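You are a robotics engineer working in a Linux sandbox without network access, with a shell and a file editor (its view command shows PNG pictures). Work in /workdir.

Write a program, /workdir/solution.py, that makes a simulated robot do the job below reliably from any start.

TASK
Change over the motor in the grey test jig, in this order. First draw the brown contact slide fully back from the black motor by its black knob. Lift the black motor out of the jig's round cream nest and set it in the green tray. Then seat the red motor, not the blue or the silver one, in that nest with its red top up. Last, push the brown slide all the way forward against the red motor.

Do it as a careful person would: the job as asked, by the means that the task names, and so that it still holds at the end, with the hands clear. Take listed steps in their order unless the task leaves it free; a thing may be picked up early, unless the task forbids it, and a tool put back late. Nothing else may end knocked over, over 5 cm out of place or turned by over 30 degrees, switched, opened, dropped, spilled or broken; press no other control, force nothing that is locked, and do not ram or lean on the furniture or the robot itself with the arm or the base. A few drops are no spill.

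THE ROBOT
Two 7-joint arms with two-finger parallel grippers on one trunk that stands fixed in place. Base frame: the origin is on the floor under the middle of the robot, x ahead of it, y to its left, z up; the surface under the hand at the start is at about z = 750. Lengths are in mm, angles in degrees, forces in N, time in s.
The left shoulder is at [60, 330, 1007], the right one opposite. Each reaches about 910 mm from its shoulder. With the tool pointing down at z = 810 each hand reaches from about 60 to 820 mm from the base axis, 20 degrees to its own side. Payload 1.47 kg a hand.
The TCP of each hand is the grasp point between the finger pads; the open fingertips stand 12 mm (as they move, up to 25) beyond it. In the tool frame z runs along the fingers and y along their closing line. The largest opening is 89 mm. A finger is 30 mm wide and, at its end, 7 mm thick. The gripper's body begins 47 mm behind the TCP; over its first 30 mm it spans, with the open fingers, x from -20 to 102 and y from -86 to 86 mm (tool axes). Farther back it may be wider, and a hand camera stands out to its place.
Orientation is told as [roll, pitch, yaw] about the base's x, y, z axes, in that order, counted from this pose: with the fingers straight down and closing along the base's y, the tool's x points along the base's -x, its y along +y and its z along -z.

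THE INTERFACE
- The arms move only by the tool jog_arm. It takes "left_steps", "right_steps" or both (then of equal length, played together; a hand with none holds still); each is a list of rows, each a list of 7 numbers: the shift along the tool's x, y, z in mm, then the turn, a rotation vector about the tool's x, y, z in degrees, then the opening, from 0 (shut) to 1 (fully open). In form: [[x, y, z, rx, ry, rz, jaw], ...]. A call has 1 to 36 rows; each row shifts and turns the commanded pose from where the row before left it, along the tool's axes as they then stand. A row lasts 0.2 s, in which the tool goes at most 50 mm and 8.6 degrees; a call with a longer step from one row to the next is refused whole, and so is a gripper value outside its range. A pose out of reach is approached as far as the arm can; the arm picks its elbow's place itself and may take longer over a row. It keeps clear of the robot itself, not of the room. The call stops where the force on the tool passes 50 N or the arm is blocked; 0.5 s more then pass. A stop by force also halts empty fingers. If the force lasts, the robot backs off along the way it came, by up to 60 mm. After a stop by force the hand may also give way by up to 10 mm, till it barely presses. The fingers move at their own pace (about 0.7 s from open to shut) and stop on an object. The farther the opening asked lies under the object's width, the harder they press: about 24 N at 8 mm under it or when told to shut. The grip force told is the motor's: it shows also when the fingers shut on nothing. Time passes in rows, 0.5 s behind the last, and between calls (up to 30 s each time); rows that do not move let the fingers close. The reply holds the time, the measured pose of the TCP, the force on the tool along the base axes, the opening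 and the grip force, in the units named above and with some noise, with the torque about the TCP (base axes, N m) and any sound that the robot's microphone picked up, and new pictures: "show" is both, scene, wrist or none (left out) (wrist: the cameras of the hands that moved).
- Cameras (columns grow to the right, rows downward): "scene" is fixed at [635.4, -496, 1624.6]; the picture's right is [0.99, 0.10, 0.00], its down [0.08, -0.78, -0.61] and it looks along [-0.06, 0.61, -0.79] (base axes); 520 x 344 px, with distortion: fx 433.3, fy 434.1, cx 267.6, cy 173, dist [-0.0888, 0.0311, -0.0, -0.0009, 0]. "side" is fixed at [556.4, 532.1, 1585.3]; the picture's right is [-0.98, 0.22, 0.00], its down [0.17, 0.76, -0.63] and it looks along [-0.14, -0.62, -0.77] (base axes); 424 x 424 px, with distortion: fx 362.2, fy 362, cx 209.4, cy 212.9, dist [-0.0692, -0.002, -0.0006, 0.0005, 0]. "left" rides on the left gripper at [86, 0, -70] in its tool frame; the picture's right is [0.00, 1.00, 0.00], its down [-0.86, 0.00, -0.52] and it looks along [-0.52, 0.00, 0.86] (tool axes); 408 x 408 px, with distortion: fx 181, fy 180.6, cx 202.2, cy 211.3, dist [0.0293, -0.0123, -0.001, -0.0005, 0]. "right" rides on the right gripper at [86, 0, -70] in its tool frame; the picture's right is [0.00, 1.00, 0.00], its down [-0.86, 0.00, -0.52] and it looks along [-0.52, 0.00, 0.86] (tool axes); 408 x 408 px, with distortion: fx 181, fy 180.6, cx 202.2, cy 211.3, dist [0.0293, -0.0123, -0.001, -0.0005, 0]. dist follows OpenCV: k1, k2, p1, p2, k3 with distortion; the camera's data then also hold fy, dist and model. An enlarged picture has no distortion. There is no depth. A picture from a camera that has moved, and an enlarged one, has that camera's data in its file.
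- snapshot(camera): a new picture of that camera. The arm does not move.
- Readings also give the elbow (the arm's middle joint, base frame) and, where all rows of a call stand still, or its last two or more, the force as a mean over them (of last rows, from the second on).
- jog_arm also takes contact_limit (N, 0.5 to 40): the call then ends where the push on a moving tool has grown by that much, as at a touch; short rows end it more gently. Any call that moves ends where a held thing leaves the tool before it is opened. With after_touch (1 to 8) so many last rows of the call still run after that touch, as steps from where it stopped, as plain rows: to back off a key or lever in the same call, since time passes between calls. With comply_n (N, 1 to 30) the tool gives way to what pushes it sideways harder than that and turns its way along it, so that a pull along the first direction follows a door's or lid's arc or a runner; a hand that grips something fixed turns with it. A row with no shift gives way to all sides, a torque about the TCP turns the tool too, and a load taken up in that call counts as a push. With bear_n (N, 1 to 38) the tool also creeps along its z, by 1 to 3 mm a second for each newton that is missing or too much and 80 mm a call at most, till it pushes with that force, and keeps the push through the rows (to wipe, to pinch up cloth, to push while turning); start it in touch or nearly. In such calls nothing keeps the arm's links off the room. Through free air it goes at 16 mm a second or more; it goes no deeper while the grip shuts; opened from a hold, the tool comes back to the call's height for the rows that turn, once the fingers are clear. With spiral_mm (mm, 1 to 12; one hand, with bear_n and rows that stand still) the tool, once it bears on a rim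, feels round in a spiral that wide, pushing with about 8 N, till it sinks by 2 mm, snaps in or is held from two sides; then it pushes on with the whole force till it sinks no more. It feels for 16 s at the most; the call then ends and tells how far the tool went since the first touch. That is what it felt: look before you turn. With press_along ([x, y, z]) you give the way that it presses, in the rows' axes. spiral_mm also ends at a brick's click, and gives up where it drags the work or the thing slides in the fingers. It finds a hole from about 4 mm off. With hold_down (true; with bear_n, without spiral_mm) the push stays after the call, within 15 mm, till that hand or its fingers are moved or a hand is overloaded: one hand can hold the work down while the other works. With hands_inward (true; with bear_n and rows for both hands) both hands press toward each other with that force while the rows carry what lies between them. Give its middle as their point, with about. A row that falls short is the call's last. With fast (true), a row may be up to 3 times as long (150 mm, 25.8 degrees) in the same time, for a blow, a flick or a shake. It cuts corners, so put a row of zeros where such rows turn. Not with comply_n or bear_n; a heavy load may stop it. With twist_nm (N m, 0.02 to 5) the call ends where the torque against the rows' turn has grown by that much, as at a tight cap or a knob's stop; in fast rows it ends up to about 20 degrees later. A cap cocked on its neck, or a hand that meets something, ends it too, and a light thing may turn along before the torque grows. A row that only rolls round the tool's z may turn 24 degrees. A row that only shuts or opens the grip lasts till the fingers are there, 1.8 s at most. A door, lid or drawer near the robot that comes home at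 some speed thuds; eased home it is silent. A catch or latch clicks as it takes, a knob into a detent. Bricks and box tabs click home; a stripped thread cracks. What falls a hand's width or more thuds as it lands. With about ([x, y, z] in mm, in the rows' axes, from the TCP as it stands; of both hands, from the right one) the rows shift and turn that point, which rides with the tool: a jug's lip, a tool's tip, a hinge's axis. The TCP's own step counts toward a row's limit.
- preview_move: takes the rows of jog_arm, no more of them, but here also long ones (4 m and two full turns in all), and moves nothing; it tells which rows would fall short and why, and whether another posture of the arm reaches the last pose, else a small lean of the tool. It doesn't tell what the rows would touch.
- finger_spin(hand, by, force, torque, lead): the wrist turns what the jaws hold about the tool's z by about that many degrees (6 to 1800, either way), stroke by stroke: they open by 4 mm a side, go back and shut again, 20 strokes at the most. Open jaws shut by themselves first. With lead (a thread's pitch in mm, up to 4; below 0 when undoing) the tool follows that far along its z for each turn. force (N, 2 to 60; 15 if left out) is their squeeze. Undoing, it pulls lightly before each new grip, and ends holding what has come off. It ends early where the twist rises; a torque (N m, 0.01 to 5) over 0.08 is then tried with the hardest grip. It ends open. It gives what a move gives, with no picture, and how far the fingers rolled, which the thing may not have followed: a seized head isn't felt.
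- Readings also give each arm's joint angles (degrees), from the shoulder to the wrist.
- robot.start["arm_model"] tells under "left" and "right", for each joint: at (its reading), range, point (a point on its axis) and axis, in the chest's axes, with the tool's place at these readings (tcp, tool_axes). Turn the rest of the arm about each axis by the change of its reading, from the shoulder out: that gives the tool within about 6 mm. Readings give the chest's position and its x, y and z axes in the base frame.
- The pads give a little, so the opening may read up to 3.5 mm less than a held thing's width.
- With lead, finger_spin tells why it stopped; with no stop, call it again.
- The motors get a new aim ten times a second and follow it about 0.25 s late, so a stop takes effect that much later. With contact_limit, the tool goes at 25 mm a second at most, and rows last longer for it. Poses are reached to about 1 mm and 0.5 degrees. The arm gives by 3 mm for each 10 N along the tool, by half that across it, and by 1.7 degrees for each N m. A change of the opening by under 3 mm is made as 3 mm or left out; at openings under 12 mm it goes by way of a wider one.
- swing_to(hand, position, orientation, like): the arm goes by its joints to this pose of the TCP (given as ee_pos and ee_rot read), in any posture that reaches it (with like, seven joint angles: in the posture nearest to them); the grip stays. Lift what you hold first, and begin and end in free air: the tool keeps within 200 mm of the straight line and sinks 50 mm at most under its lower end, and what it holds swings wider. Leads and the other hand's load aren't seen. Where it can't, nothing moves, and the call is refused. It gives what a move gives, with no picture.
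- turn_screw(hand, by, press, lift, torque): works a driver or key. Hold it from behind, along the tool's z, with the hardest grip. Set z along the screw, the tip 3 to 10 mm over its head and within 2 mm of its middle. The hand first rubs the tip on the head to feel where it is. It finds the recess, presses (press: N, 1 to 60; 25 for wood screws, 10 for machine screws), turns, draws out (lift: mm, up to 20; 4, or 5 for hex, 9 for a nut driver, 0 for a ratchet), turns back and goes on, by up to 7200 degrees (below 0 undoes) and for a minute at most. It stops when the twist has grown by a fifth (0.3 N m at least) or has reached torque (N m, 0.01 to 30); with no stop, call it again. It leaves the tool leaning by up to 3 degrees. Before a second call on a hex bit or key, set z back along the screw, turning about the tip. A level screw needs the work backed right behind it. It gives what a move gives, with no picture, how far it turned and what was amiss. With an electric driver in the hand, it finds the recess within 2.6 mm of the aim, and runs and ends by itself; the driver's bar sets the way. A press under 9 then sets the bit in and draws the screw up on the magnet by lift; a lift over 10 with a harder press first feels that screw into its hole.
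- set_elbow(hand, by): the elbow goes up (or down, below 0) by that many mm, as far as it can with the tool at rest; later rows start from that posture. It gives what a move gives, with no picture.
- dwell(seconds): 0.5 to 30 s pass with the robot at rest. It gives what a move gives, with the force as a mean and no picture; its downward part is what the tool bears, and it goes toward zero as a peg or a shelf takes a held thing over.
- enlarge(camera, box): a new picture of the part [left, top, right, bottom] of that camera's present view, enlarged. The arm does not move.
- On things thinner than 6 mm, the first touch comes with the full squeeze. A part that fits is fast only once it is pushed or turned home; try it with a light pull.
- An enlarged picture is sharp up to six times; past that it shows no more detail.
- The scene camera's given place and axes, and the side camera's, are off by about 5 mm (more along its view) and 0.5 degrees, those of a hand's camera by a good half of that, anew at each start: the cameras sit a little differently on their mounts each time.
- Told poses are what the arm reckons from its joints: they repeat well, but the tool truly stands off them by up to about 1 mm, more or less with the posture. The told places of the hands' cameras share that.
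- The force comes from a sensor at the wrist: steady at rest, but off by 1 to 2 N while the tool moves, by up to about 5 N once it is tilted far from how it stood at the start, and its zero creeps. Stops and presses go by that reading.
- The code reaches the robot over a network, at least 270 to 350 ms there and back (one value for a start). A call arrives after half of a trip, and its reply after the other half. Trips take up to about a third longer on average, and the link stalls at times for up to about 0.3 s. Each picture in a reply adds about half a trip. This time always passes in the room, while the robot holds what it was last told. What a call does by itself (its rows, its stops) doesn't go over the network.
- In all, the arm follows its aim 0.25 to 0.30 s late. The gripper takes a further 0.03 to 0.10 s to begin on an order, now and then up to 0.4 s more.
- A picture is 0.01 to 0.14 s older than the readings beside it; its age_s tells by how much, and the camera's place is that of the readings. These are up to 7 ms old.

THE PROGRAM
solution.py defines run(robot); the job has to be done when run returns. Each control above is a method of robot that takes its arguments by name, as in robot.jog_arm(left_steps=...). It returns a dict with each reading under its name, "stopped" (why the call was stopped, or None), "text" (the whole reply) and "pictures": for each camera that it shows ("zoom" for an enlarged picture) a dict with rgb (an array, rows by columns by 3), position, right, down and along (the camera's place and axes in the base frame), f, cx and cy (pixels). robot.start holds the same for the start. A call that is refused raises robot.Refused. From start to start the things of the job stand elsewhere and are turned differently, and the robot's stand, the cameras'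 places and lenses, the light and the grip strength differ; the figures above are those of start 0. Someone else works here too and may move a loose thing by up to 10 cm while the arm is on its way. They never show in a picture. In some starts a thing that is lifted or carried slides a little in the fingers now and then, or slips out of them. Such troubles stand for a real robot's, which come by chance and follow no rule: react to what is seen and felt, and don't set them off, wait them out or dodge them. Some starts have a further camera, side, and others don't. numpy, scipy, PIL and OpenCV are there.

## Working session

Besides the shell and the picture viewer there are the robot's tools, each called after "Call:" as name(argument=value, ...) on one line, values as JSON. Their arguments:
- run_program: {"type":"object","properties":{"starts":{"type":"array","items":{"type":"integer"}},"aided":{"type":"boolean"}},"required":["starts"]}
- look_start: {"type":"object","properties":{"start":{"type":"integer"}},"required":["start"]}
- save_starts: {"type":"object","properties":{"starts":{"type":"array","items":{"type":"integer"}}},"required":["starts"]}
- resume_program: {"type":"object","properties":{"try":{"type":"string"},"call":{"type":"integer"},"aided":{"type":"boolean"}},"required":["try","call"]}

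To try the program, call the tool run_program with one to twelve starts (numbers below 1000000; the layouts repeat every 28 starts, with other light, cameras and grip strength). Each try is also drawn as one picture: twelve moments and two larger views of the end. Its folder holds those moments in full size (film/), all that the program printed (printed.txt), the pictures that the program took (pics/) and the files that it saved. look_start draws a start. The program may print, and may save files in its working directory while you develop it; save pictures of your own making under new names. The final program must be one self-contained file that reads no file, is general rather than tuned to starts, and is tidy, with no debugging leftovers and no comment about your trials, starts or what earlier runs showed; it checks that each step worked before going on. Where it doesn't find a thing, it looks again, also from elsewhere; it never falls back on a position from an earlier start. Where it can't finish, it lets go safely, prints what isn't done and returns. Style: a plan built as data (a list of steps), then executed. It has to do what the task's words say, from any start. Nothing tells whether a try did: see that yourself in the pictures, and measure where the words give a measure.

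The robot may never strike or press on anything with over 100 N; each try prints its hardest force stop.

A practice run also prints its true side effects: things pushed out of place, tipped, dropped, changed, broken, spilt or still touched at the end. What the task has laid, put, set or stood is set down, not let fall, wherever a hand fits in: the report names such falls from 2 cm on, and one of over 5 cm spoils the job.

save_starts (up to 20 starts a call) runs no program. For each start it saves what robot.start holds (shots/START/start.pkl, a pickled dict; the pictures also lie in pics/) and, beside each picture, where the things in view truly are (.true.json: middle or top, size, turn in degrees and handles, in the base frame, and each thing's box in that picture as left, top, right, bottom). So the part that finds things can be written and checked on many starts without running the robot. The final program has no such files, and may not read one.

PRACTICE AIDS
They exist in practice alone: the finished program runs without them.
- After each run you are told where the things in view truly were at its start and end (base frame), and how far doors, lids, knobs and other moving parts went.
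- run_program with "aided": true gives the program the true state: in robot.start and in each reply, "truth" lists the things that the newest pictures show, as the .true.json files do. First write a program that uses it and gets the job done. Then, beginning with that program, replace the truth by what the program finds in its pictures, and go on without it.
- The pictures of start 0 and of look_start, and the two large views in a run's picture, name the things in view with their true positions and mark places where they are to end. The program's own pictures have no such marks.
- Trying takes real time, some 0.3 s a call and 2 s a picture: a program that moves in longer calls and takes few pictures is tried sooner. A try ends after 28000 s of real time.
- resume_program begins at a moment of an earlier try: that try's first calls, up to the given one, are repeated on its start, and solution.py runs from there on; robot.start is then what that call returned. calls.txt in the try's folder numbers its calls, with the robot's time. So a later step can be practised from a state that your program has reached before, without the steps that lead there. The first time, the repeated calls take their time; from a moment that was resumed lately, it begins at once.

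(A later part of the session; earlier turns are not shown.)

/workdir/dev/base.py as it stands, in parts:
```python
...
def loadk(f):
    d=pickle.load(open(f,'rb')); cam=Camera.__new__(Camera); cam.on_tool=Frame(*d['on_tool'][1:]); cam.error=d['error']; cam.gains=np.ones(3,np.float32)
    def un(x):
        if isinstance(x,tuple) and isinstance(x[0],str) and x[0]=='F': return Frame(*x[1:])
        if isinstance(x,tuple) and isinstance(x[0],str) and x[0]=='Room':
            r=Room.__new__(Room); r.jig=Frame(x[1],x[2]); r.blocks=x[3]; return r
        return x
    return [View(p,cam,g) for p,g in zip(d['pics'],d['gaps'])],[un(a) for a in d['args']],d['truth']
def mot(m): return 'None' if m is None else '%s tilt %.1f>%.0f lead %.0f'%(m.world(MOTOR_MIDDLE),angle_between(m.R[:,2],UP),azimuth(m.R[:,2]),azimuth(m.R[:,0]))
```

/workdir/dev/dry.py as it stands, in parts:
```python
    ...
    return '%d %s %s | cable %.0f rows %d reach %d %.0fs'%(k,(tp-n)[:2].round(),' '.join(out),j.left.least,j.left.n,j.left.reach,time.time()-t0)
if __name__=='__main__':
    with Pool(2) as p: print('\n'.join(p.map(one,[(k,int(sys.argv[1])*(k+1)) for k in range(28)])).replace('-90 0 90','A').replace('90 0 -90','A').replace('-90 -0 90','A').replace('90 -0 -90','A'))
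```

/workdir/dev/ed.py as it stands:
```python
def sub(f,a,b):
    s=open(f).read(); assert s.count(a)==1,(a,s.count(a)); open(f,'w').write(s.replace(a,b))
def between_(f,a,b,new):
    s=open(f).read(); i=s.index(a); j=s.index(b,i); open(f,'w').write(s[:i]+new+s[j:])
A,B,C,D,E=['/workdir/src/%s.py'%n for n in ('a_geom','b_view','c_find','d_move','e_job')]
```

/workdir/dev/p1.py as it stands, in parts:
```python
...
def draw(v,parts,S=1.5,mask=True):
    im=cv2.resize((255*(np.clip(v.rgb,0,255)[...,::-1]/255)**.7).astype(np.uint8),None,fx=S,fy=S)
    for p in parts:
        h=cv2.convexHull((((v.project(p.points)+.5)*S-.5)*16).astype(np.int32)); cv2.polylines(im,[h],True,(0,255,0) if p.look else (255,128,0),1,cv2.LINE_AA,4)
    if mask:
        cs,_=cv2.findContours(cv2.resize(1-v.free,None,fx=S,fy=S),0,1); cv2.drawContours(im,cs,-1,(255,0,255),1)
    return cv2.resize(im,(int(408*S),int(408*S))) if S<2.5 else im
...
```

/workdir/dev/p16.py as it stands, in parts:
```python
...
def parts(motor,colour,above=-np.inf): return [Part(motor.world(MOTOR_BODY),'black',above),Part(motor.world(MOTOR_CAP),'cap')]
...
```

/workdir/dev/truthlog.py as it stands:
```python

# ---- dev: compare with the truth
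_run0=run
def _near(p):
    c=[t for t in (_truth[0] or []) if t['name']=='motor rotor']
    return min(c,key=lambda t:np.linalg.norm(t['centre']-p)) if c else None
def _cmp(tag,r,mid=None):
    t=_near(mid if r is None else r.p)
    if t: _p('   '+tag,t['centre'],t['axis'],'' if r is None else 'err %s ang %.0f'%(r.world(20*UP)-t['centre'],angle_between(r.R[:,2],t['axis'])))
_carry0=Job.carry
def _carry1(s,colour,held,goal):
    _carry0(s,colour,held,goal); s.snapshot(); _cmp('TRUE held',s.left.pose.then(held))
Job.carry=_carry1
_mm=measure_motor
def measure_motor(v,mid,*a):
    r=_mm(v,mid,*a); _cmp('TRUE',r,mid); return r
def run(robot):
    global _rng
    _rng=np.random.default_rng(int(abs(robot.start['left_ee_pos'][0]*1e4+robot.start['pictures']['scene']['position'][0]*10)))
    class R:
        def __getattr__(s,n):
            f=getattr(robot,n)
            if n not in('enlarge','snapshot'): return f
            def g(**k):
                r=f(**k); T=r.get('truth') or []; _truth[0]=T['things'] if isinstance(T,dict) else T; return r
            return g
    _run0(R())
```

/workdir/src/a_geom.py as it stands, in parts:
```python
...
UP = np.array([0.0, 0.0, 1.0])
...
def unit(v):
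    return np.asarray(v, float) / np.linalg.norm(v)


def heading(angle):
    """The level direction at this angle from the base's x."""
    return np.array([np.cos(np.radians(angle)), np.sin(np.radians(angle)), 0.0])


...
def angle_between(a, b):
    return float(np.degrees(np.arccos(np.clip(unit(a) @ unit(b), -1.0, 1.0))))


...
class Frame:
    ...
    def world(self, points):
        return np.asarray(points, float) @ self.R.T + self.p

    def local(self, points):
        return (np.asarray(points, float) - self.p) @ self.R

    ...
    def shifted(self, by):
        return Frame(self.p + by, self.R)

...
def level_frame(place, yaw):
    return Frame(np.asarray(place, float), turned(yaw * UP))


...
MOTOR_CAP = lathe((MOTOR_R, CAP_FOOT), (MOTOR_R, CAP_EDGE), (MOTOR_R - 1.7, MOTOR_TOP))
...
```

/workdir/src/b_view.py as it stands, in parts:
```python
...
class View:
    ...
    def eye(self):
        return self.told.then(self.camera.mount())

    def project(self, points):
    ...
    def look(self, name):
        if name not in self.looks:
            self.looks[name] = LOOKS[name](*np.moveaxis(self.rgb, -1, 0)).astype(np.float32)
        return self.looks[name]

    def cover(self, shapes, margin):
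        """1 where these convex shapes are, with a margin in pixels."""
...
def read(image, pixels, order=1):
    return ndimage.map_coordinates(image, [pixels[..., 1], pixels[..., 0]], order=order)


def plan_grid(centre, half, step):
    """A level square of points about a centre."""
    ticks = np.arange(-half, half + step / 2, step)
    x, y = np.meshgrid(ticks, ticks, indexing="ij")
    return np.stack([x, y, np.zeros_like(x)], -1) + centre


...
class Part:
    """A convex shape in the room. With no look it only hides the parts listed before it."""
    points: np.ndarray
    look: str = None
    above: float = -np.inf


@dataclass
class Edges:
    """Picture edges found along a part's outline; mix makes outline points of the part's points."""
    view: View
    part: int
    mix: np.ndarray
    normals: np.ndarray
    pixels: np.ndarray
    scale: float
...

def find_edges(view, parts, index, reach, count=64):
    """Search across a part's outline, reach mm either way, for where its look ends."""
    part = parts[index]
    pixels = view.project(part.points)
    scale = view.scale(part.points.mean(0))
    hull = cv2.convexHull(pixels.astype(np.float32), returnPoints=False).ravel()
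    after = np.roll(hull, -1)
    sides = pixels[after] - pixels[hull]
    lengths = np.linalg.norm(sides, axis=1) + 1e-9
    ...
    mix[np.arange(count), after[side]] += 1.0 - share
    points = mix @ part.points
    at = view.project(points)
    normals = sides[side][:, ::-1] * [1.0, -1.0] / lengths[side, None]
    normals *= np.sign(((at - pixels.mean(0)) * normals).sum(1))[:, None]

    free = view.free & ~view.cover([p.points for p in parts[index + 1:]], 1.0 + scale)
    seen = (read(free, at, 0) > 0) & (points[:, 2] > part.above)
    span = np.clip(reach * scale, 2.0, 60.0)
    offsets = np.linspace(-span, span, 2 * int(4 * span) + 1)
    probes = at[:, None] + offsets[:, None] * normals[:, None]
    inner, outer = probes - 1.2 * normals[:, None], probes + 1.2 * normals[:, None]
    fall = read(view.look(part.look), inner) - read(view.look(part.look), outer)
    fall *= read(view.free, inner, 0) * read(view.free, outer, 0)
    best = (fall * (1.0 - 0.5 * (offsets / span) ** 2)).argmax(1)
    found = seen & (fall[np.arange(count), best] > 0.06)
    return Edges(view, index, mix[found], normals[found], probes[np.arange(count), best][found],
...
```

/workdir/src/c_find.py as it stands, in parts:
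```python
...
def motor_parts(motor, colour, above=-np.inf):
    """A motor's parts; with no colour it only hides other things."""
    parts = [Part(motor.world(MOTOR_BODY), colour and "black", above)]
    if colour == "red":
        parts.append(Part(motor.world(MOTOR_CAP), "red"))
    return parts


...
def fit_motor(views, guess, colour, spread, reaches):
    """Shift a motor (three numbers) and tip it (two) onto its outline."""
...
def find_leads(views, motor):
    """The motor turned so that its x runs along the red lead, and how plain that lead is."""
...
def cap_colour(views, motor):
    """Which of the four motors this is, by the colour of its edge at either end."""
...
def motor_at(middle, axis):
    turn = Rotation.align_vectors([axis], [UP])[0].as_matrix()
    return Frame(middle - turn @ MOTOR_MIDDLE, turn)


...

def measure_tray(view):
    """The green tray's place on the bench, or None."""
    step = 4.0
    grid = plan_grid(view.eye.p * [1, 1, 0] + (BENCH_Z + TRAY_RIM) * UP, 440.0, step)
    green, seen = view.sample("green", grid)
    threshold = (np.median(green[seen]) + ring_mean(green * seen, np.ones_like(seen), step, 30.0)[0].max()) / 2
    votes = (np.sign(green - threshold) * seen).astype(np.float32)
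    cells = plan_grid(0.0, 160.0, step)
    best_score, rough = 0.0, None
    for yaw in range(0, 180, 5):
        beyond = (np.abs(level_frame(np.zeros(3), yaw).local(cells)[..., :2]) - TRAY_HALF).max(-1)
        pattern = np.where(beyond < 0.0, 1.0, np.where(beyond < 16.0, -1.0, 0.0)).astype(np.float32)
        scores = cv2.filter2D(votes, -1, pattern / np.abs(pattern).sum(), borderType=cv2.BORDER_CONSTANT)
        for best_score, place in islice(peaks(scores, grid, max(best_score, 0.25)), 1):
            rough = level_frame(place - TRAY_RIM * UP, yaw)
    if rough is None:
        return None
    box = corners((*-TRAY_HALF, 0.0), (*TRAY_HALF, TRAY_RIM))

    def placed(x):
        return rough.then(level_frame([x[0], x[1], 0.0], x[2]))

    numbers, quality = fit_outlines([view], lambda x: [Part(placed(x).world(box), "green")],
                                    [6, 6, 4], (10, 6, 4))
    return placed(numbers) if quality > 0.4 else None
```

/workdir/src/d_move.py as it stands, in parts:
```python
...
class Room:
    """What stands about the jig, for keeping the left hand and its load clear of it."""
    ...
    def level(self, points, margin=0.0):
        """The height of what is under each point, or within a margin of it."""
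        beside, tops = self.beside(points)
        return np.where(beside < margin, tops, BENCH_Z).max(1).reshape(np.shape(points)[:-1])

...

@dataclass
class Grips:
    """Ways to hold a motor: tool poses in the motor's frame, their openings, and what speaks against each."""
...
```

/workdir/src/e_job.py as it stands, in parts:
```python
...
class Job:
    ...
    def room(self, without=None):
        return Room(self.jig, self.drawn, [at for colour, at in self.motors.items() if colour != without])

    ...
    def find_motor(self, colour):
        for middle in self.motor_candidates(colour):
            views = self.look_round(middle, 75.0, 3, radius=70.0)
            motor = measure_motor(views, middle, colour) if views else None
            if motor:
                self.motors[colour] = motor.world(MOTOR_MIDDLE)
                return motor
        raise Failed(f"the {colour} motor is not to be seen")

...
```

```bash
cd /workdir && python dev/tr.py 012_start310 012_start319 | cut -c1-200
```

```text
== 012_start310
k04 M  <[564 -30 796] z>-6/0 x>-178>
  way(0 refused)  (<[5 -4 37] z>142/140 x>142> 49 <[789 -46 754] z>0/0 x>-163>) feel 1.20 gap 34
  PRACTICE DROP tilt black [230 -34 -6] gap 20
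k06 M  None TRUE [805, -100, 774] [0, 0, 1]
k08 M  <[805 -100 753] z>-159/0 x>-57>
  way(0 refused)  (<[-17 0 31] z>0/125 x>0> 49 <[790 -47 754] z>0/0 x>-28>) feel 1.85 gap 34
  PRACTICE DROP any black [211 -25 -22] gap 19
k10 M  <[765 -53 752] z>90/2 x>-60>
  way(0 refused)  (<[-6 -3 37] z>30/140 x>30> 49 <[790 -46 754] z>0/0 x>-58>) feel 0.81 gap 34
  PRACTICE DROP edge black [96 -5 -2] gap 20
k12 M  <[669 -34 766] z>-15/90 x>-105>
  way(0 refused)  (<[-4 -17 21] z>75/70 x>-105> 49 <[492 -23 801] z>170/90 x>80>) feel 4.64 gap 34 feel 9.97
k14 M  <[493 -23 802] z>169/90 x>79>
  way(0 refused)  (<[-1 -14 34] z>82/145 x>83> 49 <[792 -48 754] z>0/0 x>-103>) feel 1.09 gap 34 feel 12.53
k16 M  <[794 -48 753] z>32/0 x>-108>
k19 M  <[434 132 754] z>148/0 x>176>
  way(0 refused)  (<[0 0 35] z>0/180 x>150> 49 <[565 -30 796] z>0/0 x>180>) feel 0.75 gap 34
  PRACTICE DROP edge red [3 89 -0] gap 19
k20 M  None TRUE [577, 96, 767] [0.18, 0.98, 0]
k22 M  <[573 76 766] z>80/89 x>171>
  way(0 refused)  (<[6 15 20] z>-112/90 x>158> 55 <[488 -30 801] z>140/90 x>-130>) feel 15.90
k23 M  <[573 76 766] z>80/86 x>170>
  way(0 refused)  (<[0 17 36] z>-90/125 x>90> 49 <[477 -20 784] z>0/0 x>135>) feel 0.85 gap 34
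  STOP left stopped in row 8 (left hand): the held thing left the tool;  <[583 110 818] z>-118/146 x>-93> [-35, 57, 61, 96, -17, 58, -71]
k24 M  <[568 81 752] z>3/8 x>171>
  way(0 refused)  (<[0 0 35] z>0/180 x>120> 49 <[565 -30 796] z>0/0 x>180>) feel 17.43
k25 M  <[568 81 752] z>2/8 x>171>
  way(0 refused)  (<[0 0 35] z>0/180 x>98> 49 <[565 -30 796] z>0/0 x>180>) feel 0.34 gap 34
  STOP left stopped in row 10 (left hand): the held thing left the tool;  <[574 82 828] z>-177/171 x>-91> [-13, 45, 50, 90, -31, 68, -47]
k26 M  None TRUE [582, 123, 767] [0.72, 0.7, 0]
k28 M  <[566 108 767] z>45/87 x>135>
  way(0 refused)  (<[0 17 36] z>-90/125 x>90> 49 <[477 -20 784] z>0/0 x>135>) feel 0.60 gap 34 feel 9.86
k29 M  <[477 -19 784] z>75/0 x>143>
  way(0 refused)  (<[0 0 35] z>0/180 x>158> 49 <[565 -30 796] z>0/0 x>180>) feel 0.49 gap 34
  PRACTICE DROP edge red [-51 90 -2] gap 20
k30 M  <[521 73 764] z>75/41 x>173>
  way(0 refused)  (<[0 0 35] z>0/180 x>105> 49 <[565 -30 796] z>0/0 x>180>) feel 7.27
k31 M  None TRUE [525, 86, 781] [0.17, 0.71, 0.69]
k33 M  None TRUE [525, 86, 781] [0.17, 0.71, 0.69]
k34 M  None TRUE [523, 191, 774] [0, 0, 1]
k35 M  None TRUE [525, 86, 781] [0.17, 0.71, 0.69]
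k37 M  None TRUE [525, 86, 781] [0.17, 0.71, 0.69]
k38 M  None TRUE [523, 191, 774] [0, 0, 1]
k39 M  None TRUE [525, 128, 774] [0, 0, 1]
k41 M  None TRUE [525, 86, 781] [0.17, 0.71, 0.69]
k42 M  None TRUE [523, 191, 774] [0, 0, 1]
k43 M  None TRUE [525, 86, 781] [0.17, 0.71, 0.69]
k46 M  None TRUE [525, 86, 781] [0.17, 0.71, 0.69]
k48 M  None TRUE [525, 86, 781] [0.17, 0.71, 0.69]
k49 M  None TRUE [525, 86, 781] [0.17, 0.71, 0.69]
k50 M  None TRUE [525, 86, 781] [0.17, 0.71, 0.69]
k52 M  None TRUE [525, 86, 781] [0.17, 0.71, 0.69]
k53 M  None TRUE [525, 86, 781] [0.17, 0.71, 0.69]
k54 M  None TRUE [525, 86, 781] [0.17, 0.71, 0.69]
k55 M  None TRUE [525, 86, 781] [0.17, 0.71, 0.69]
k57 M  None TRUE [525, 86, 781] [0.17, 0.71, 0.69]
k58 M  None TRUE [523, 191, 774] [0, 0, 1]
k59 M  None TRUE [525, 86, 781] [0.17, 0.71, 0.69]
k61 M  <[526 83 763] z>88/18 x>-175> TRUE [525, 86, 781] [0.17, 0.71, 0.69] err [1.3 4.2 1.2] ang 29
  way(0 refused)  (<[0 0 35] z>0/180 x>98> 49 <[565 -30 796] z>0/0 x>180>)
k62 M  None TRUE [525, 86, 781] [0.17, 0.71, 0.69]
k64 M  <[522 92 765] z>27/8 x>-165> TRUE [525, 86, 781] [0.17, 0.71, 0.69] err [0.6 7.4 4.1] ang 41
  way(0 refused)  (<[0 0 35] z>0/180 x>75> 49 <[565 -30 796] z>0/0 x>180>)
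k65 M  <[526 88 763] z>92/10 x>-169> TRUE [525, 86, 781] [0.17, 0.71, 0.69] err [1.4 5.7 2.6] ang 36
  way(0 refused)  (<[-0 -4 36] z>82/160 x>83> 49 <[565 -30 796] z>0/0 x>180>)
k66 M  None TRUE [525, 86, 781] [0.17, 0.71, 0.69]
k68 M  None TRUE [525, 86, 781] [0.17, 0.71, 0.69]
k69 M  None TRUE [523, 191, 774] [0, 0, 1]
k70 M  None TRUE [525, 86, 781] [0.17, 0.71, 0.69]
k72 M  None TRUE [525, 86, 781] [0.17, 0.71, 0.69]
k73 M  None TRUE [523, 191, 774] [0, 0, 1]
k74 M  None TRUE [525, 128, 774] [0, 0, 1]
k76 M  <[526 86 763] z>88/14 x>-170> TRUE [525, 86, 781] [0.17, 0.71, 0.69] err [1.4 5. 1.9] ang 33
== 012_start319
k04 M  <[615 -30 796] z>156/1 x>-178>
  way(0 refused)  (<[5 -4 37] z>142/140 x>142> 49 <[825 -48 754] z>0/0 x>-170>) feel 0.88 gap 34
  PRACTICE DROP edge black [95 -8 11] gap 19
k06 M  None TRUE [731, -1, 767] [0.76, 0.65, 0]
k08 M  None TRUE [731, -1, 767] [0.76, 0.65, 0]
k09 M  None TRUE [731, -1, 767] [0.76, 0.65, 0]
k10 M  None TRUE [731, -1, 767] [0.76, 0.65, 0]
k12 M  None TRUE [485, 133, 774] [0, 0, 1]
k13 M  None TRUE [485, 133, 774] [0, 0, 1]
k14 M  None TRUE [574, 129, 774] [0, 0, 1]
k16 M  None TRUE [731, -1, 767] [0.76, 0.65, 0]
k17 M  None TRUE [731, -1, 767] [0.76, 0.65, 0]
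k18 M  None TRUE [574, 129, 774] [0, 0, 1]
k20 M  None TRUE [731, -1, 767] [0.76, 0.65, 0]
k21 M  None TRUE [731, -1, 767] [0.76, 0.65, 0]
k23 M  None TRUE [731, -1, 767] [0.76, 0.65, 0]
k24 M  None TRUE [572, 192, 774] [0, 0, 1]
k25 M  None TRUE [574, 129, 774] [0, 0, 1]
k27 M  None TRUE [485, 133, 774] [0, 0, 1]
k28 M  None TRUE [485, 133, 774] [0, 0, 1]
k29 M  None TRUE [485, 133, 774] [0, 0, 1]
k31 M  <[716 -14 766] z>41/88 x>132>
  way(0 refused) choose_way raised Failed('the hand cannot get at the black motor and its place')
k33 M  None TRUE [731, -1, 767] [0.76, 0.65, 0]
k35 M  None TRUE [731, -1, 767] [0.76, 0.65, 0]
k36 M  None TRUE [731, -1, 767] [0.76, 0.65, 0]
k37 M  None TRUE [731, -1, 767] [0.76, 0.65, 0]
k39 M  None TRUE [485, 133, 774] [0, 0, 1]
k40 M  None TRUE [485, 133, 774] [0, 0, 1]
k41 M  None TRUE [574, 129, 774] [0, 0, 1]
k43 M  None TRUE [731, -1, 767] [0.76, 0.65, 0]
k44 M  None TRUE [574, 129, 774] [0, 0, 1]
k45 M  None TRUE [731, -1, 767] [0.76, 0.65, 0]
k47 M  None TRUE [731, -1, 767] [0.76, 0.65, 0]
k48 M  None TRUE [731, -1, 767] [0.76, 0.65, 0]
k49 M  None TRUE [731, -1, 767] [0.76, 0.65, 0]
k51 M  None TRUE [731, -1, 767] [0.76, 0.65, 0]
k52 M  None TRUE [574, 129, 774] [0, 0, 1]
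k53 M  None TRUE [572, 192, 774] [0, 0, 1]
k55 M  None TRUE [485, 133, 774] [0, 0, 1]
k56 M  None TRUE [485, 133, 774] [0, 0, 1]
k57 M  None TRUE [485, 133, 774] [0, 0, 1]
k59 M  <[716 -14 766] z>41/88 x>132>
  way(0 refused) choose_way raised Failed('the hand cannot get at the black motor and its place')
k61 M  None TRUE [731, -1, 767] [0.76, 0.65, 0]
k63 M  None TRUE [731, -1, 767] [0.76, 0.65, 0]
k64 M  None TRUE [731, -1, 767] [0.76, 0.65, 0]
k65 M  None TRUE [731, -1, 767] [0.76, 0.65, 0]
k67 M  None TRUE [485, 133, 774] [0, 0, 1]
k68 M  None TRUE [485, 133, 774] [0, 0, 1]
k69 M  None TRUE [574, 129, 774] [0, 0, 1]
k71 M  None TRUE [731, -1, 767] [0.76, 0.65, 0]
k72 M  None TRUE [731, -1, 767] [0.76, 0.65, 0]
k73 M  None TRUE [574, 129, 774] [0, 0, 1]
k75 M  None TRUE [731, -1, 767] [0.76, 0.65, 0]
k76 M  None TRUE [731, -1, 767] [0.76, 0.65, 0]
k77 M  None TRUE [731, -1, 767] [0.76, 0.65, 0]
k79 M  <[721 2 751] z>-51/16 x>167> TRUE [731, -1, 767] [0.76, 0.65, 0] err [-5.7 -1. 4.1] ang 90
  way(0 refused)  (<[6 1 37] z>-165/140 x>-165> 49 <[827 -49 754] z>0/0 x>145>)
k81 M  None TRUE [731, -1, 767] [0.76, 0.65, 0]
k83 M  None TRUE [731, -1, 767] [0.76, 0.65, 0]
k84 M  None TRUE [731, -1, 767] [0.76, 0.65, 0]
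k85 M  None TRUE [731, -1, 767] [0.76, 0.65, 0]
k87 M  None TRUE [485, 133, 774] [0, 0, 1]
k88 M  None TRUE [485, 133, 774] [0, 0, 1]
k89 M  None TRUE [574, 129, 774] [0, 0, 1]
k91 M  None TRUE [731, -1, 767] [0.76, 0.65, 0]
k92 M  None TRUE [731, -1, 767] [0.76, 0.65, 0]
k93 M  None TRUE [574, 129, 774] [0, 0, 1]
k95 M  None TRUE [731, -1, 767] [0.76, 0.65, 0]
k96 M  None TRUE [731, -1, 767] [0.76, 0.65, 0]
k98 M  <[724 -4 747] z>39/5 x>138> TRUE [731, -1, 767] [0.76, 0.65, 0] err [-5.3 -2.2 0.6] ang 85
  way(0 refused)  (<[3 2 36] z>-142/160 x>-142> 49 <[527 -19 784] z>0/0 x>105>)
k100 M  None TRUE [731, -1, 767] [0.76, 0.65, 0]
k102 M  None TRUE [731, -1, 767] [0.76, 0.65, 0]
k103 M  None TRUE [731, -1, 767] [0.76, 0.65, 0]
k104 M  None TRUE [731, -1, 767] [0.76, 0.65, 0]
k106 M  None TRUE [485, 133, 774] [0, 0, 1]
k107 M  None TRUE [485, 133, 774] [0, 0, 1]
k108 M  None TRUE [485, 133, 774] [0, 0, 1]
k110 M  None TRUE [731, -1, 767] [0.76, 0.65, 0]
k111 M  None TRUE [731, -1, 767] [0.76, 0.65, 0]
k112 M  None TRUE [574, 129, 774] [0, 0, 1]
k114 M  None TRUE [731, -1, 767] [0.76, 0.65, 0]
k115 M  None TRUE [731, -1, 767] [0.76, 0.65, 0]
k117 M  <[723 -1 749] z>-20/7 x>141> TRUE [731, -1, 767] [0.76, 0.65, 0] err [-5.6 -1.6 2.] ang 86
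  way(0 refused)  (<[5 4 37] z>-142/140 x>-142> 49 <[832 -36 754] z>0/0 x>114>) feel 0.84 gap 45 TRUE held [712, -24, 814] [0.89, 0.45, 0.06] err [-6.9 -1.5 1.] ang 87
  PRACTICE DROP edge black [90 5 -1] gap 20
k119 M  <[721 -60 766] z>87/90 x>-3>
  way(0 refused)  (<[18 -1 20] z>158/90 x>68> 55 <[539 -28 802] z>143/90 x>53>) feel 0.86 gap 41 feel 9.50
k121 M  <[558 -3 802] z>144/90 x>54>
  way(0 refused)  (<[-3 -14 34] z>75/145 x>-105> 49 <[824 -17 754] z>0/0 x>-125>) feel 0.26 gap 34 feel 12.14
k123 M  <[825 -17 753] z>139/1 x>-129>
k125 M  <[484 132 754] z>163/0 x>176>
  way(0 refused)  (<[0 0 35] z>0/180 x>150> 49 <[615 -30 796] z>0/0 x>180>) feel 1.30 gap 34
  PRACTICE DROP edge red [-93 93 -2] gap 20
k126 M  <[522 72 764] z>89/42 x>167>
  way(0 refused)  (<[0 0 35] z>0/180 x>82> 49 <[615 -30 796] z>0/0 x>180>) feel 4.26 gap 35 TRUE held [615, -30, 834] [-0.04, 0.11, 0.99] err [0.2 -0.2 -0.4] ang 7 feel 11.07
k127 M  <[616 -32 796] z>136/4 x>177>
```

```bash
cd /workdir && cat > dev/p7.py <<'E'
exec(open('/workdir/dev/base.py').read())
rows=[]
for a in sys.argv[1:]:
    d,k=a.split(':'); V,(mid,col,*rest),T=loadk(sorted(glob.glob(f'runs/*{d}/{k}_*'))[-1]); m=measure_motor(V,mid,col,*rest)
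    t=min([t for t in T if t['name']=='motor rotor'],key=lambda t:np.linalg.norm(t['centre']-mid)); ax=unit(t['axis']); tm=motor_at(t['centre']-5*ax,ax)
    r,q=fit_motor(V,tm,col,[3,3,3,10,10],(3,2,1.5)); print(a,mid,mot(m),'| true',mot(tm),'refit',mot(r),'q %.2f lead %.2f'%(q,find_leads(V,r)[1]),cap_colour(V,r))
    ims=[draw(v,(motor_parts(m,col) if m else [])+motor_parts(tm,None),1.1) for v in V]
    rows.append(np.hstack(ims+[0*ims[0]]*(3-len(ims))))
cv2.imwrite('dev/m.png',np.vstack(rows))
E
python dev/p7.py 319:k08 319:k79 310:k31 310:k64
```

```text
319:k08 [730.2  -1.7 770. ] None | true [727.2  -4.2 767. ] tilt 90.0>41 lead -49 refit [727.4  -4.8 766.7] tilt 90.5>40 lead -51 q 0.73 lead 0.59 black
319:k79 [713.7  11.7 770. ] [724.5  -0.9 766.3] tilt 16.1>-51 lead 167 | true [727.2  -4.2 767. ] tilt 90.0>41 lead -49 refit [727.4  -4.5 766.8] tilt 89.0>40 lead -49 q 0.77 lead 0.53 black
310:k31 [523.7  83.  775.4] None | true [524.2  82.5 777.6] tilt 46.6>77 lead -4 refit [523.6  82.2 775.8] tilt 42.5>76 lead -4 q 0.79 lead 0.45 red
310:k64 [523.7  88.6 770. ] [524.9  93.1 780.1] tilt 8.6>27 lead -165 | true [524.2  82.5 777.6] tilt 46.6>77 lead -4 refit [523.3  82.3 775.9] tilt 42.4>76 lead -3 q 0.79 lead 0.45 red
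```

View /workdir/dev/m.png

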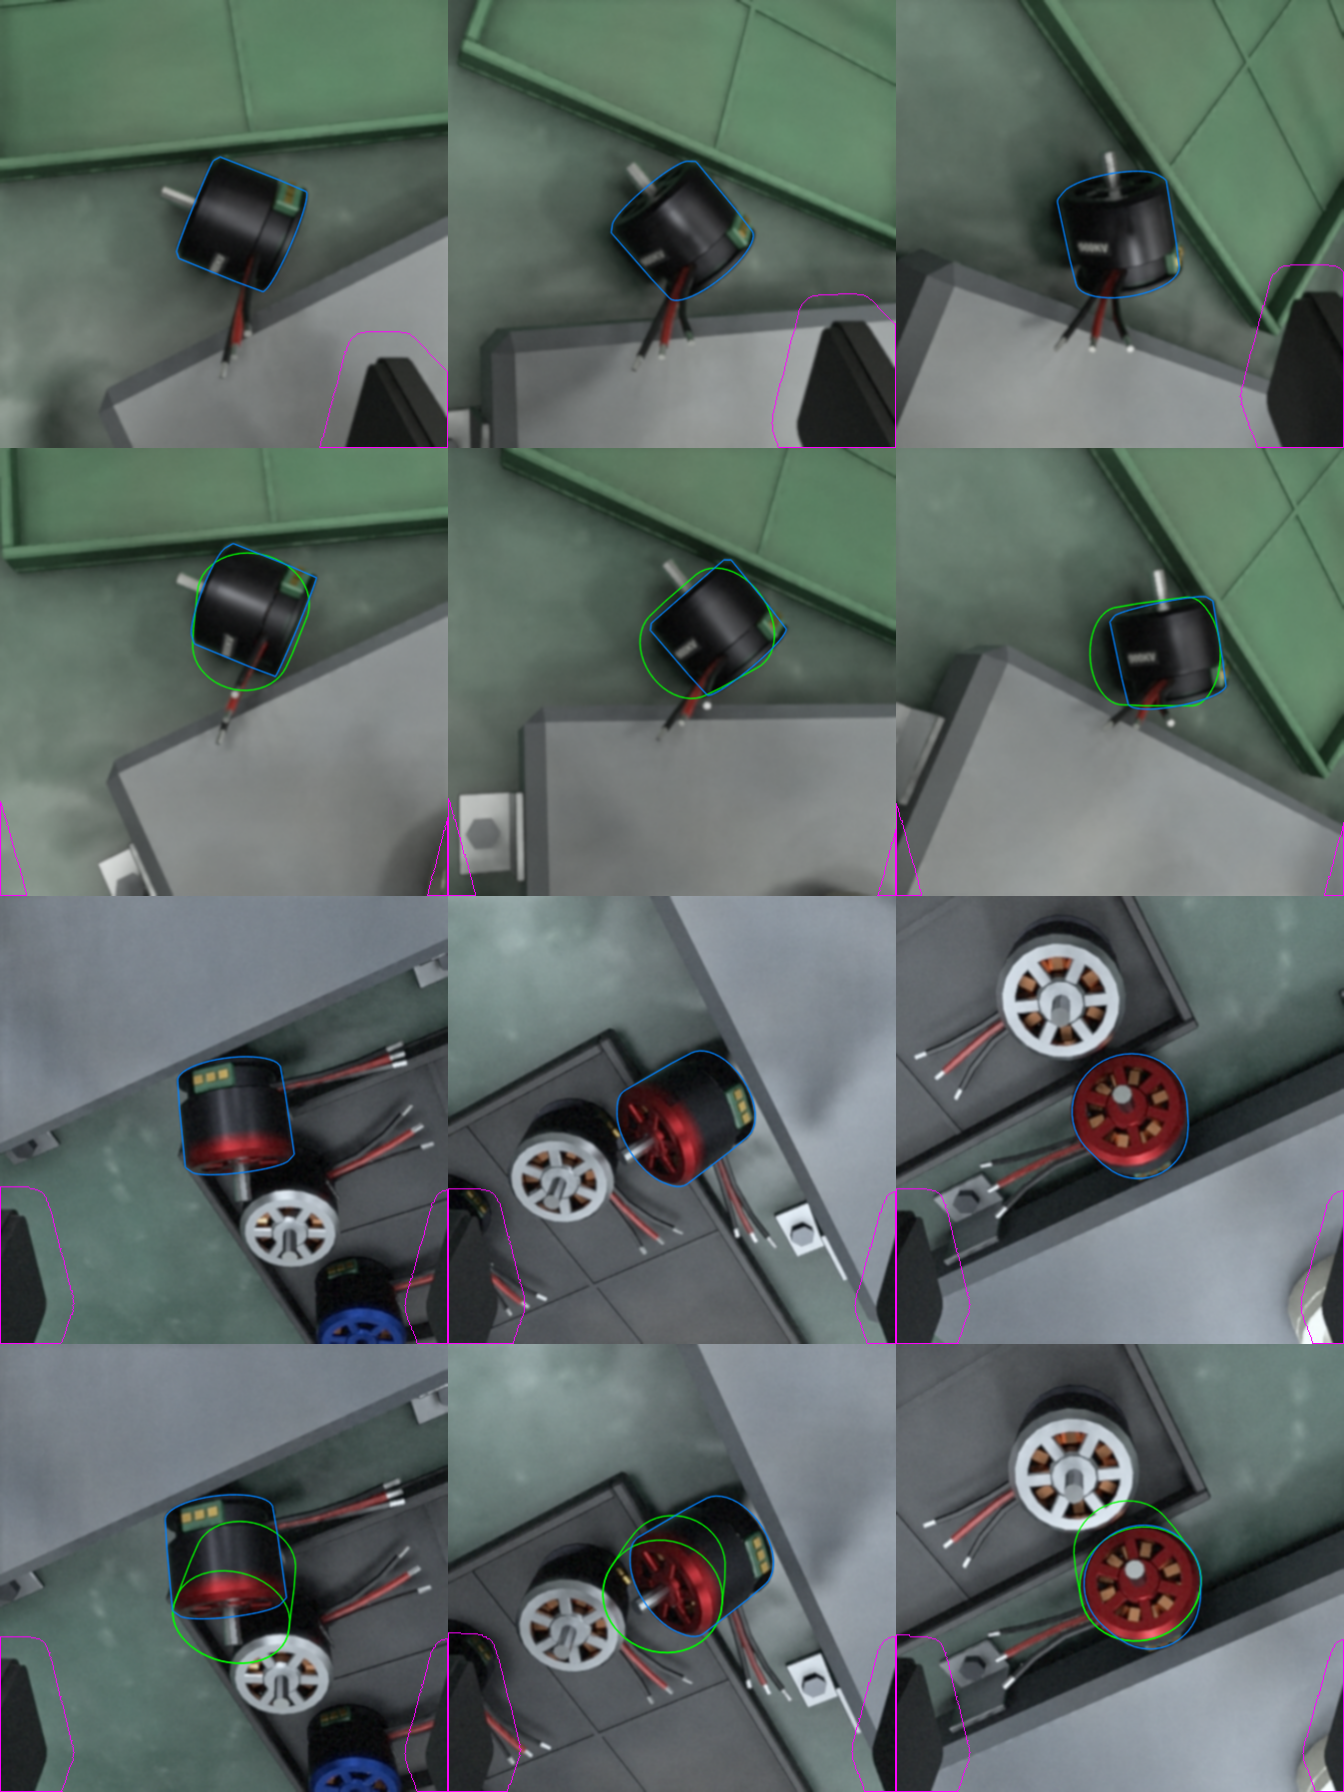

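```bash
cd /workdir && python - <<'E'
exec(open('dev/ed.py').read())
between_(B,'def find_edges','    span = np.clip','''def outline(view, points, count):
    """Evenly spaced points on a convex shape's outline, as mixes of its own, and the outward normals there."""
    pixels = view.project(points)
    hull = cv2.convexHull(pixels.astype(np.float32), returnPoints=False).ravel()
    after = np.roll(hull, -1)
    sides = pixels[after] - pixels[hull]
    lengths = np.linalg.norm(sides, axis=1) + 1e-9
    ends = np.cumsum(lengths)
    along = (np.arange(count) + 0.5) / count * ends[-1]
    side = np.searchsorted(ends, along)
    share = (ends[side] - along) / lengths[side]
    mix = np.zeros((count, len(pixels)))
    mix[np.arange(count), hull[side]] = share
    mix[np.arange(count), after[side]] += 1.0 - share
    normals = sides[side][:, ::-1] * [1.0, -1.0] / lengths[side, None]
    return mix, normals * np.sign(((mix @ pixels - pixels.mean(0)) * normals).sum(1))[:, None]


class EdgeMap:
    """A view's edges of one look, for trying an outline at many places at once."""

    def __init__(self, view, look, origin, places):
        scale = view.scale(origin)
        rise = np.gradient(cv2.GaussianBlur(view.look(look), (0, 0), scale), 1.0 / scale)
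        fall = -(rise[1] + 1j * rise[0]) * view.free
        self.view, self.size = view, np.array(fall.shape[::-1])
        self.fall = np.pad(fall / (np.abs(fall) + 0.03), [(n, n) for n in fall.shape]).astype(np.complex64).ravel()
        self.shifts = self.index(np.clip(view.project(places) - view.project(origin), -self.size, self.size))

    def index(self, pixels):
        return pixels.round().astype(int) @ [1, 3 * self.size[0]]

    def support(self, points):
        """How well the edges bear out a shape's outline, with the origin moved to each place."""
        mix, normals = outline(self.view, points, 32)
        at = self.index(np.clip(self.view.project(mix @ points), 0, self.size - 1) + self.size)
        along = self.fall[self.shifts[:, None] + at] * (normals @ [1.0, -1j]).astype(np.complex64)
        return np.maximum(along.real - np.abs(along.imag), 0.0).mean(1)


def find_edges(view, parts, index, reach, count=64):
    """Search across a part's outline, reach mm either way, for where its look ends."""
    part = parts[index]
    mix, normals = outline(view, part.points, count)
    points = mix @ part.points
    at, scale = view.project(points), view.scale(part.points.mean(0))
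    free = view.free & ~view.cover([p.points for p in parts[index + 1:]], 1.0 + scale)
    seen = (read(free, at, 0) > 0) & (points[:, 2] > part.above)
''')
between_(C,'def measure_motor','def measure_tray','''def likely_poses(views, room, middle, colour):
    """For each way that a motor's axis may point, its likeliest pose near this place; the best first."""
    ground = plan_grid(middle, 45.0, 2.5).reshape(-1, 3)
    ground = ground[np.linalg.norm(ground - middle, axis=1) < 45.0]
    ground[:, 2] = room.level(ground)
    places = np.vstack([ground + rise * UP for rise in np.arange(12.0, 33.0, 4.0)])
    maps = {look: [EdgeMap(view, look, middle, places) for view in views] for look in {"black", colour}}
    found = []
    for tilt in np.radians(np.arange(0.0, 140.0, 15.0)):
        for toward in np.linspace(0.0, 360.0, 1 + int(23 * np.sin(tilt)), endpoint=False):
            motor = motor_at(middle, np.sin(tilt) * heading(toward) + np.cos(tilt) * UP)
            support = sum(edges.support(part.points) for part in motor_parts(motor, colour)
                          for edges in maps[part.look])
            found.append((support.max(), motor.shifted(places[support.argmax()] - middle)))
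    return [motor for _, motor in sorted(found, key=lambda pair: -pair[0])]


def measure_motor(views, room, middle, colour):
    """The pose of the motor near this place, standing or fallen, or None."""
    motor, quality = fit_motor(views, motor_at(middle, UP), colour, [8, 8, 5, 6, 6], (10, 7, 4, 2, 1.5, 1.5))
    motor, lead = find_leads(views, motor)
    if quality > 0.8 and lead > 0.35 and cap_colour(views, motor) == colour:
        return motor
    best, best_score = None, 0.7
    for guess in likely_poses(views, room, middle, colour)[:20]:
        motor, quality = fit_motor(views, guess, colour, [4, 4, 4, 12, 12], (4, 3, 2, 1.5, 1.5))
        motor, lead = find_leads(views, motor)
        score = quality + 0.4 * lead
        if score > best_score and lead > 0.1 and cap_colour(views, motor) == colour:
            best, best_score = motor, score
    return best


''')
sub(E,'measure_motor(views, middle, colour)','measure_motor(views, self.room(colour), middle, colour)')
sub('dev/truthlog.py','def measure_motor(v,mid,*a):\n    r=_mm(v,mid,*a)','def measure_motor(v,room,mid,*a):\n    r=_mm(v,room,mid,*a)')
open('dev/base.py','a').write('''
import re,os
def loadm(f):
    V,a,T=loadk(f)
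    if len(a)==2:
        J=np.array(re.search(r'fit_jig .*-> \\(<\\[(.*?)\\]',open(os.path.dirname(f)+'/trace.txt').read())[1].split(),float); a=[Room(level_frame(J,0),36,[]),*a]
    return V,a,T
''')
sub('dev/p7.py',"V,(mid,col,*rest),T=loadk(","V,(room,mid,col),T=loadm(")
sub('dev/p7.py',"measure_motor(V,mid,col,*rest)","measure_motor(V,room,mid,col)")
E
cat > dev/ev.py <<'E'
exec(open('/workdir/dev/base.py').read())
from multiprocessing import Pool
from collections import Counter
def one(f):
    V,(room,mid,col),T=loadm(f); t0=time.time(); m=measure_motor(V,room,mid,col); dt=time.time()-t0
    c=[t for t in T if t['name']=='motor rotor']
    def other(t):
        l=room.jig.local(t['centre'])[:2]
        return min(np.linalg.norm(l-p) for p in [(-43,222),(-41,159)]+[(-130,163)]*(col=='black'))<5 or (col=='red' and l[0]>150)
    c=[t for t in c if not other(t)]; name=f.split('/')[1][:3]+'*'+f.split('start')[1].split('_')[0].replace('/',':')
    t=min(c,key=lambda t:np.linalg.norm(t['centre']-mid)) if c else None
    d=np.linalg.norm((t['centre']-5*np.array(t['axis'])-mid)[:2]) if t else 999
    if m is None: return ('none-ok' if d>42 else 'MISS',name,'%.0f'%d,dt,0)
    q=fit_motor(V,m,col,[1,1,1,2,2],(1.5,))[1]+.4*find_leads(V,m)[1]
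    if t is None: return ('FALSE',name,'%.2f'%q,dt,q)
    e=np.linalg.norm(m.world(20*UP)-t['centre']); a=angle_between(m.R[:,2],t['axis'])
    return ('ok' if e<3 and a<8 else 'WRONG',name,'d%.0f e%.1f a%.0f q%.2f'%(d,e,a,q),dt,q)
if __name__=='__main__':
    F=sorted(sum((glob.glob('runs/%s/k*measure_motor*'%a) for a in sys.argv[1:]),[]))
    with Pool(2) as p: R=p.map(one,F)
    print(Counter(r[0] for r in R),'max time %.1f'%max(r[3] for r in R),'lowest ok',np.sort([100*r[4] for r in R if r[0]=='ok'])[:8])
    for r in R:
        if r[0].isupper(): print(*r[:3])
E
time OMP_NUM_THREADS=1 python dev/ev.py '012*'
```

```text
Counter({'ok': 83, 'none-ok': 70, 'MISS': 1}) max time 5.2 lowest ok [70.4 74.5 75.7 75.8 80.9 86.  90.6 91.5]
MISS 012*310:k28 6
real	3m29.488s
user	6m35.798s
sys	0m3.904s
```

```bash
cd /workdir && python dev/p7.py 310:k28 310:k26; OMP_NUM_THREADS=1 python dev/ev.py '010*'
```

```text
310:k28 [583.8 122.6 770. ] None | true [578.4 119.5 767. ] tilt 90.0>44 lead -46 refit [577.3 118.9 767.8] tilt 87.4>45 lead -42 q 0.60 lead 0.18 red
310:k26 [571.3  82.6 767.3] [578.5 120.1 766.8] tilt 85.6>45 lead 135 | true [578.4 119.5 767. ] tilt 90.0>44 lead -46 refit [578.4 120.1 766.9] tilt 85.6>45 lead -40 q 0.60 lead 0.22 red
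Counter({'ok': 60, 'none-ok': 11, 'WRONG': 1}) max time 5.1 lowest ok [69.1 74.5 82.5 83.4 85.1 88.3 88.6 89. ]
WRONG 010*200:k29 d52 e3.5 a4 q0.71
```

View /workdir/dev/m.png

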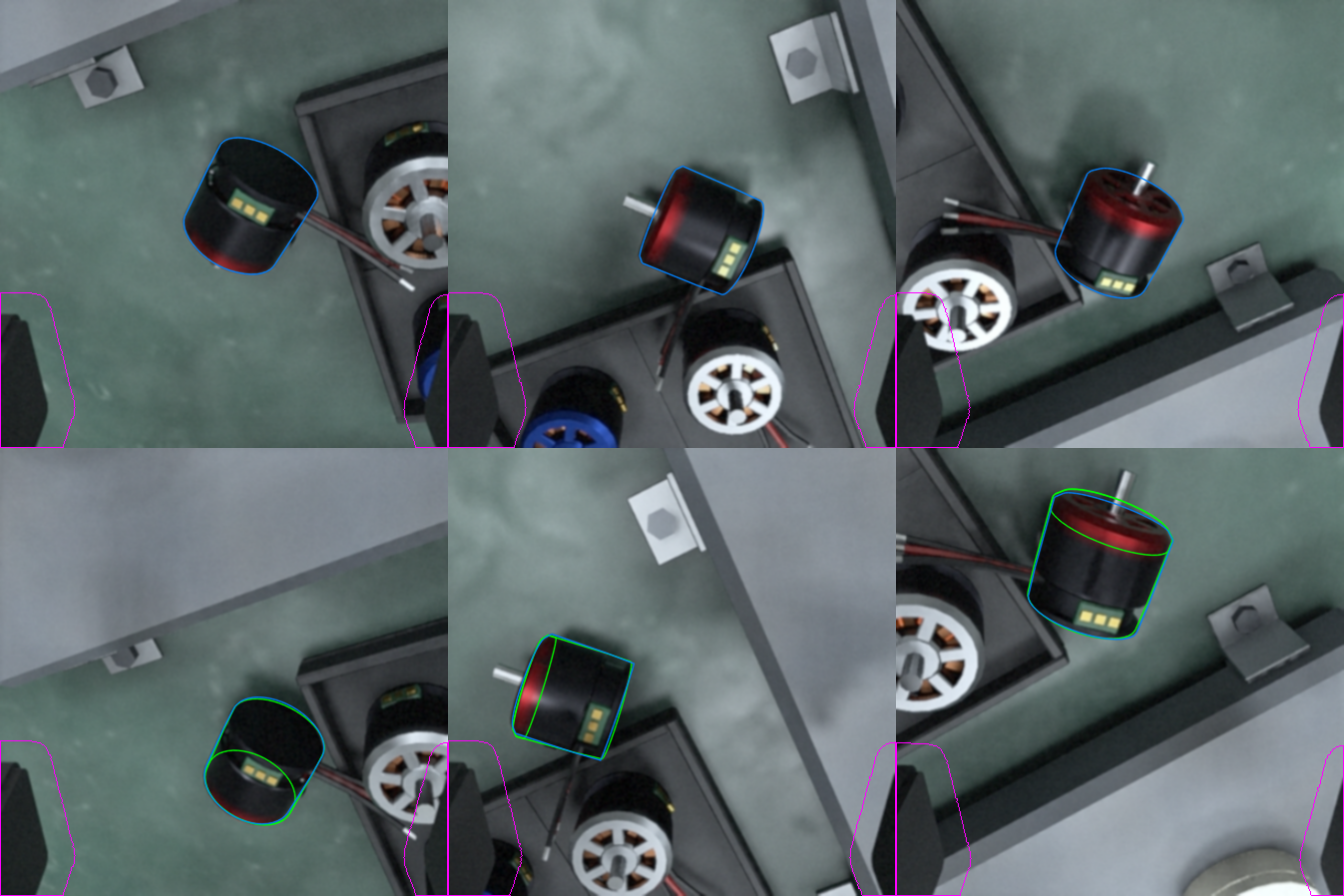

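```bash
cd /workdir && python - <<'E'
exec(open('dev/ed.py').read())
between_(B,'    """A convex shape in the room.','@dataclass\nclass Edges','''    """A convex shape in the room. With no look it only hides the parts listed before it.

    Its outline counts only above a height, and, if it is facing some way, only from that side.
    """
    points: np.ndarray
    look: str = None
    above: float = -np.inf
    facing: np.ndarray = None

    def shows_in(self, view):
        return self.facing is None or angle_between(self.facing, view.eye.p - self.points.mean(0)) < 92.0


''')
sub(B,'''[p.points for p in parts[index + 1:]], 1.0 + scale)
    seen = (read(free, at, 0) > 0) & (points[:, 2] > part.above)''','''[p.points for p in parts[index + 1:] if p.shows_in(view)], 1.0 + scale)
    seen = (read(free, at, 0) > 0) & (points[:, 2] > part.above) & part.shows_in(view)''')
sub(C,'Part(motor.world(MOTOR_CAP), "red")','Part(motor.world(MOTOR_CAP), "red", facing=motor.R[:, 2])')
sub(C,'best, best_score = None, 0.7','best, best_score = None, 0.5')
E
OMP_NUM_THREADS=1 python dev/ev.py '01[012]*'
cat > dev/p18.py <<'E'
exec(open('/workdir/dev/base.py').read())
ims=[]
for a in ('012_start319/k79','012_start310/k28','012_start310/k31'):
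    V,(room,mid,col),T=loadm(glob.glob(f'runs/{a}_*')[0]); row=[]
    for v in V:
        S=1.1; im=draw(v,[],S,False)
        def line(P,c): cv2.polylines(im,[((v.project(room.jig.world(np.vstack([np.linspace(a,b,19) for a,b in zip(P,P[1:])])))+.5)*S).clip(-3000,3000).astype(np.int32)],False,c,1,cv2.LINE_AA)
        line(np.array([[-100,85,-15],[85,85,-15],[85,-50,-15]]),(0,0,255))
        for x in (50,-120): line(np.array([[x-10,85,-44],[x-10,105,-44],[x+10,105,-44],[x+10,85,-44]]),(0,255,255))
        line(np.array([[-195,122,-33],[-15,122,-33],[-15,262,-33]]),(0,255,0))
        row.append(im)
    ims.append(np.hstack(row))
cv2.imwrite('dev/m.png',np.vstack(ims))
E
python dev/p18.py
```

```text
Counter({'ok': 177, 'none-ok': 54, 'WRONG': 28}) max time 5.1 lowest ok [75.7 80.2 84.6 85.8 85.9 85.9 86.5 87.4]
WRONG 010*200:k29 d52 e3.8 a4 q0.87
WRONG 010*203:k15 d102 e106.0 a157 q0.65
WRONG 010*203:k17 d111 e109.1 a149 q0.64
WRONG 010*203:k19 d111 e111.0 a116 q0.55
WRONG 010*203:k21 d110 e110.8 a117 q0.55
WRONG 010*203:k29 d110 e111.3 a118 q0.54
WRONG 010*203:k31 d110 e108.6 a152 q0.65
WRONG 012*310:k39 d55 e4.7 a27 q0.67
WRONG 012*310:k52 d369 e404.5 a103 q0.68
WRONG 012*310:k53 d450 e464.3 a105 q0.63
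WRONG 012*310:k74 d55 e4.6 a26 q0.68
WRONG 012*319:k107 d314 e314.0 a118 q0.58
WRONG 012*319:k112 d173 e200.2 a90 q0.50
WRONG 012*319:k13 d314 e281.3 a97 q0.67
WRONG 012*319:k14 d175 e205.6 a80 q0.57
WRONG 012*319:k18 d171 e201.1 a88 q0.46
WRONG 012*319:k24 d254 e255.7 a67 q0.55
WRONG 012*319:k40 d314 e281.7 a99 q0.67
WRONG 012*319:k41 d175 e199.8 a91 q0.56
WRONG 012*319:k44 d171 e201.3 a89 q0.49
WRONG 012*319:k52 d209 e247.2 a87 q0.47
WRONG 012*319:k53 d255 e253.7 a42 q0.59
WRONG 012*319:k68 d314 e314.6 a120 q0.60
WRONG 012*319:k69 d175 e206.9 a76 q0.60
WRONG 012*319:k73 d171 e200.5 a89 q0.50
WRONG 012*319:k88 d314 e314.9 a129 q0.67
WRONG 012*319:k89 d177 e204.9 a80 q0.53
WRONG 012*319:k93 d173 e205.2 a80 q0.54
```

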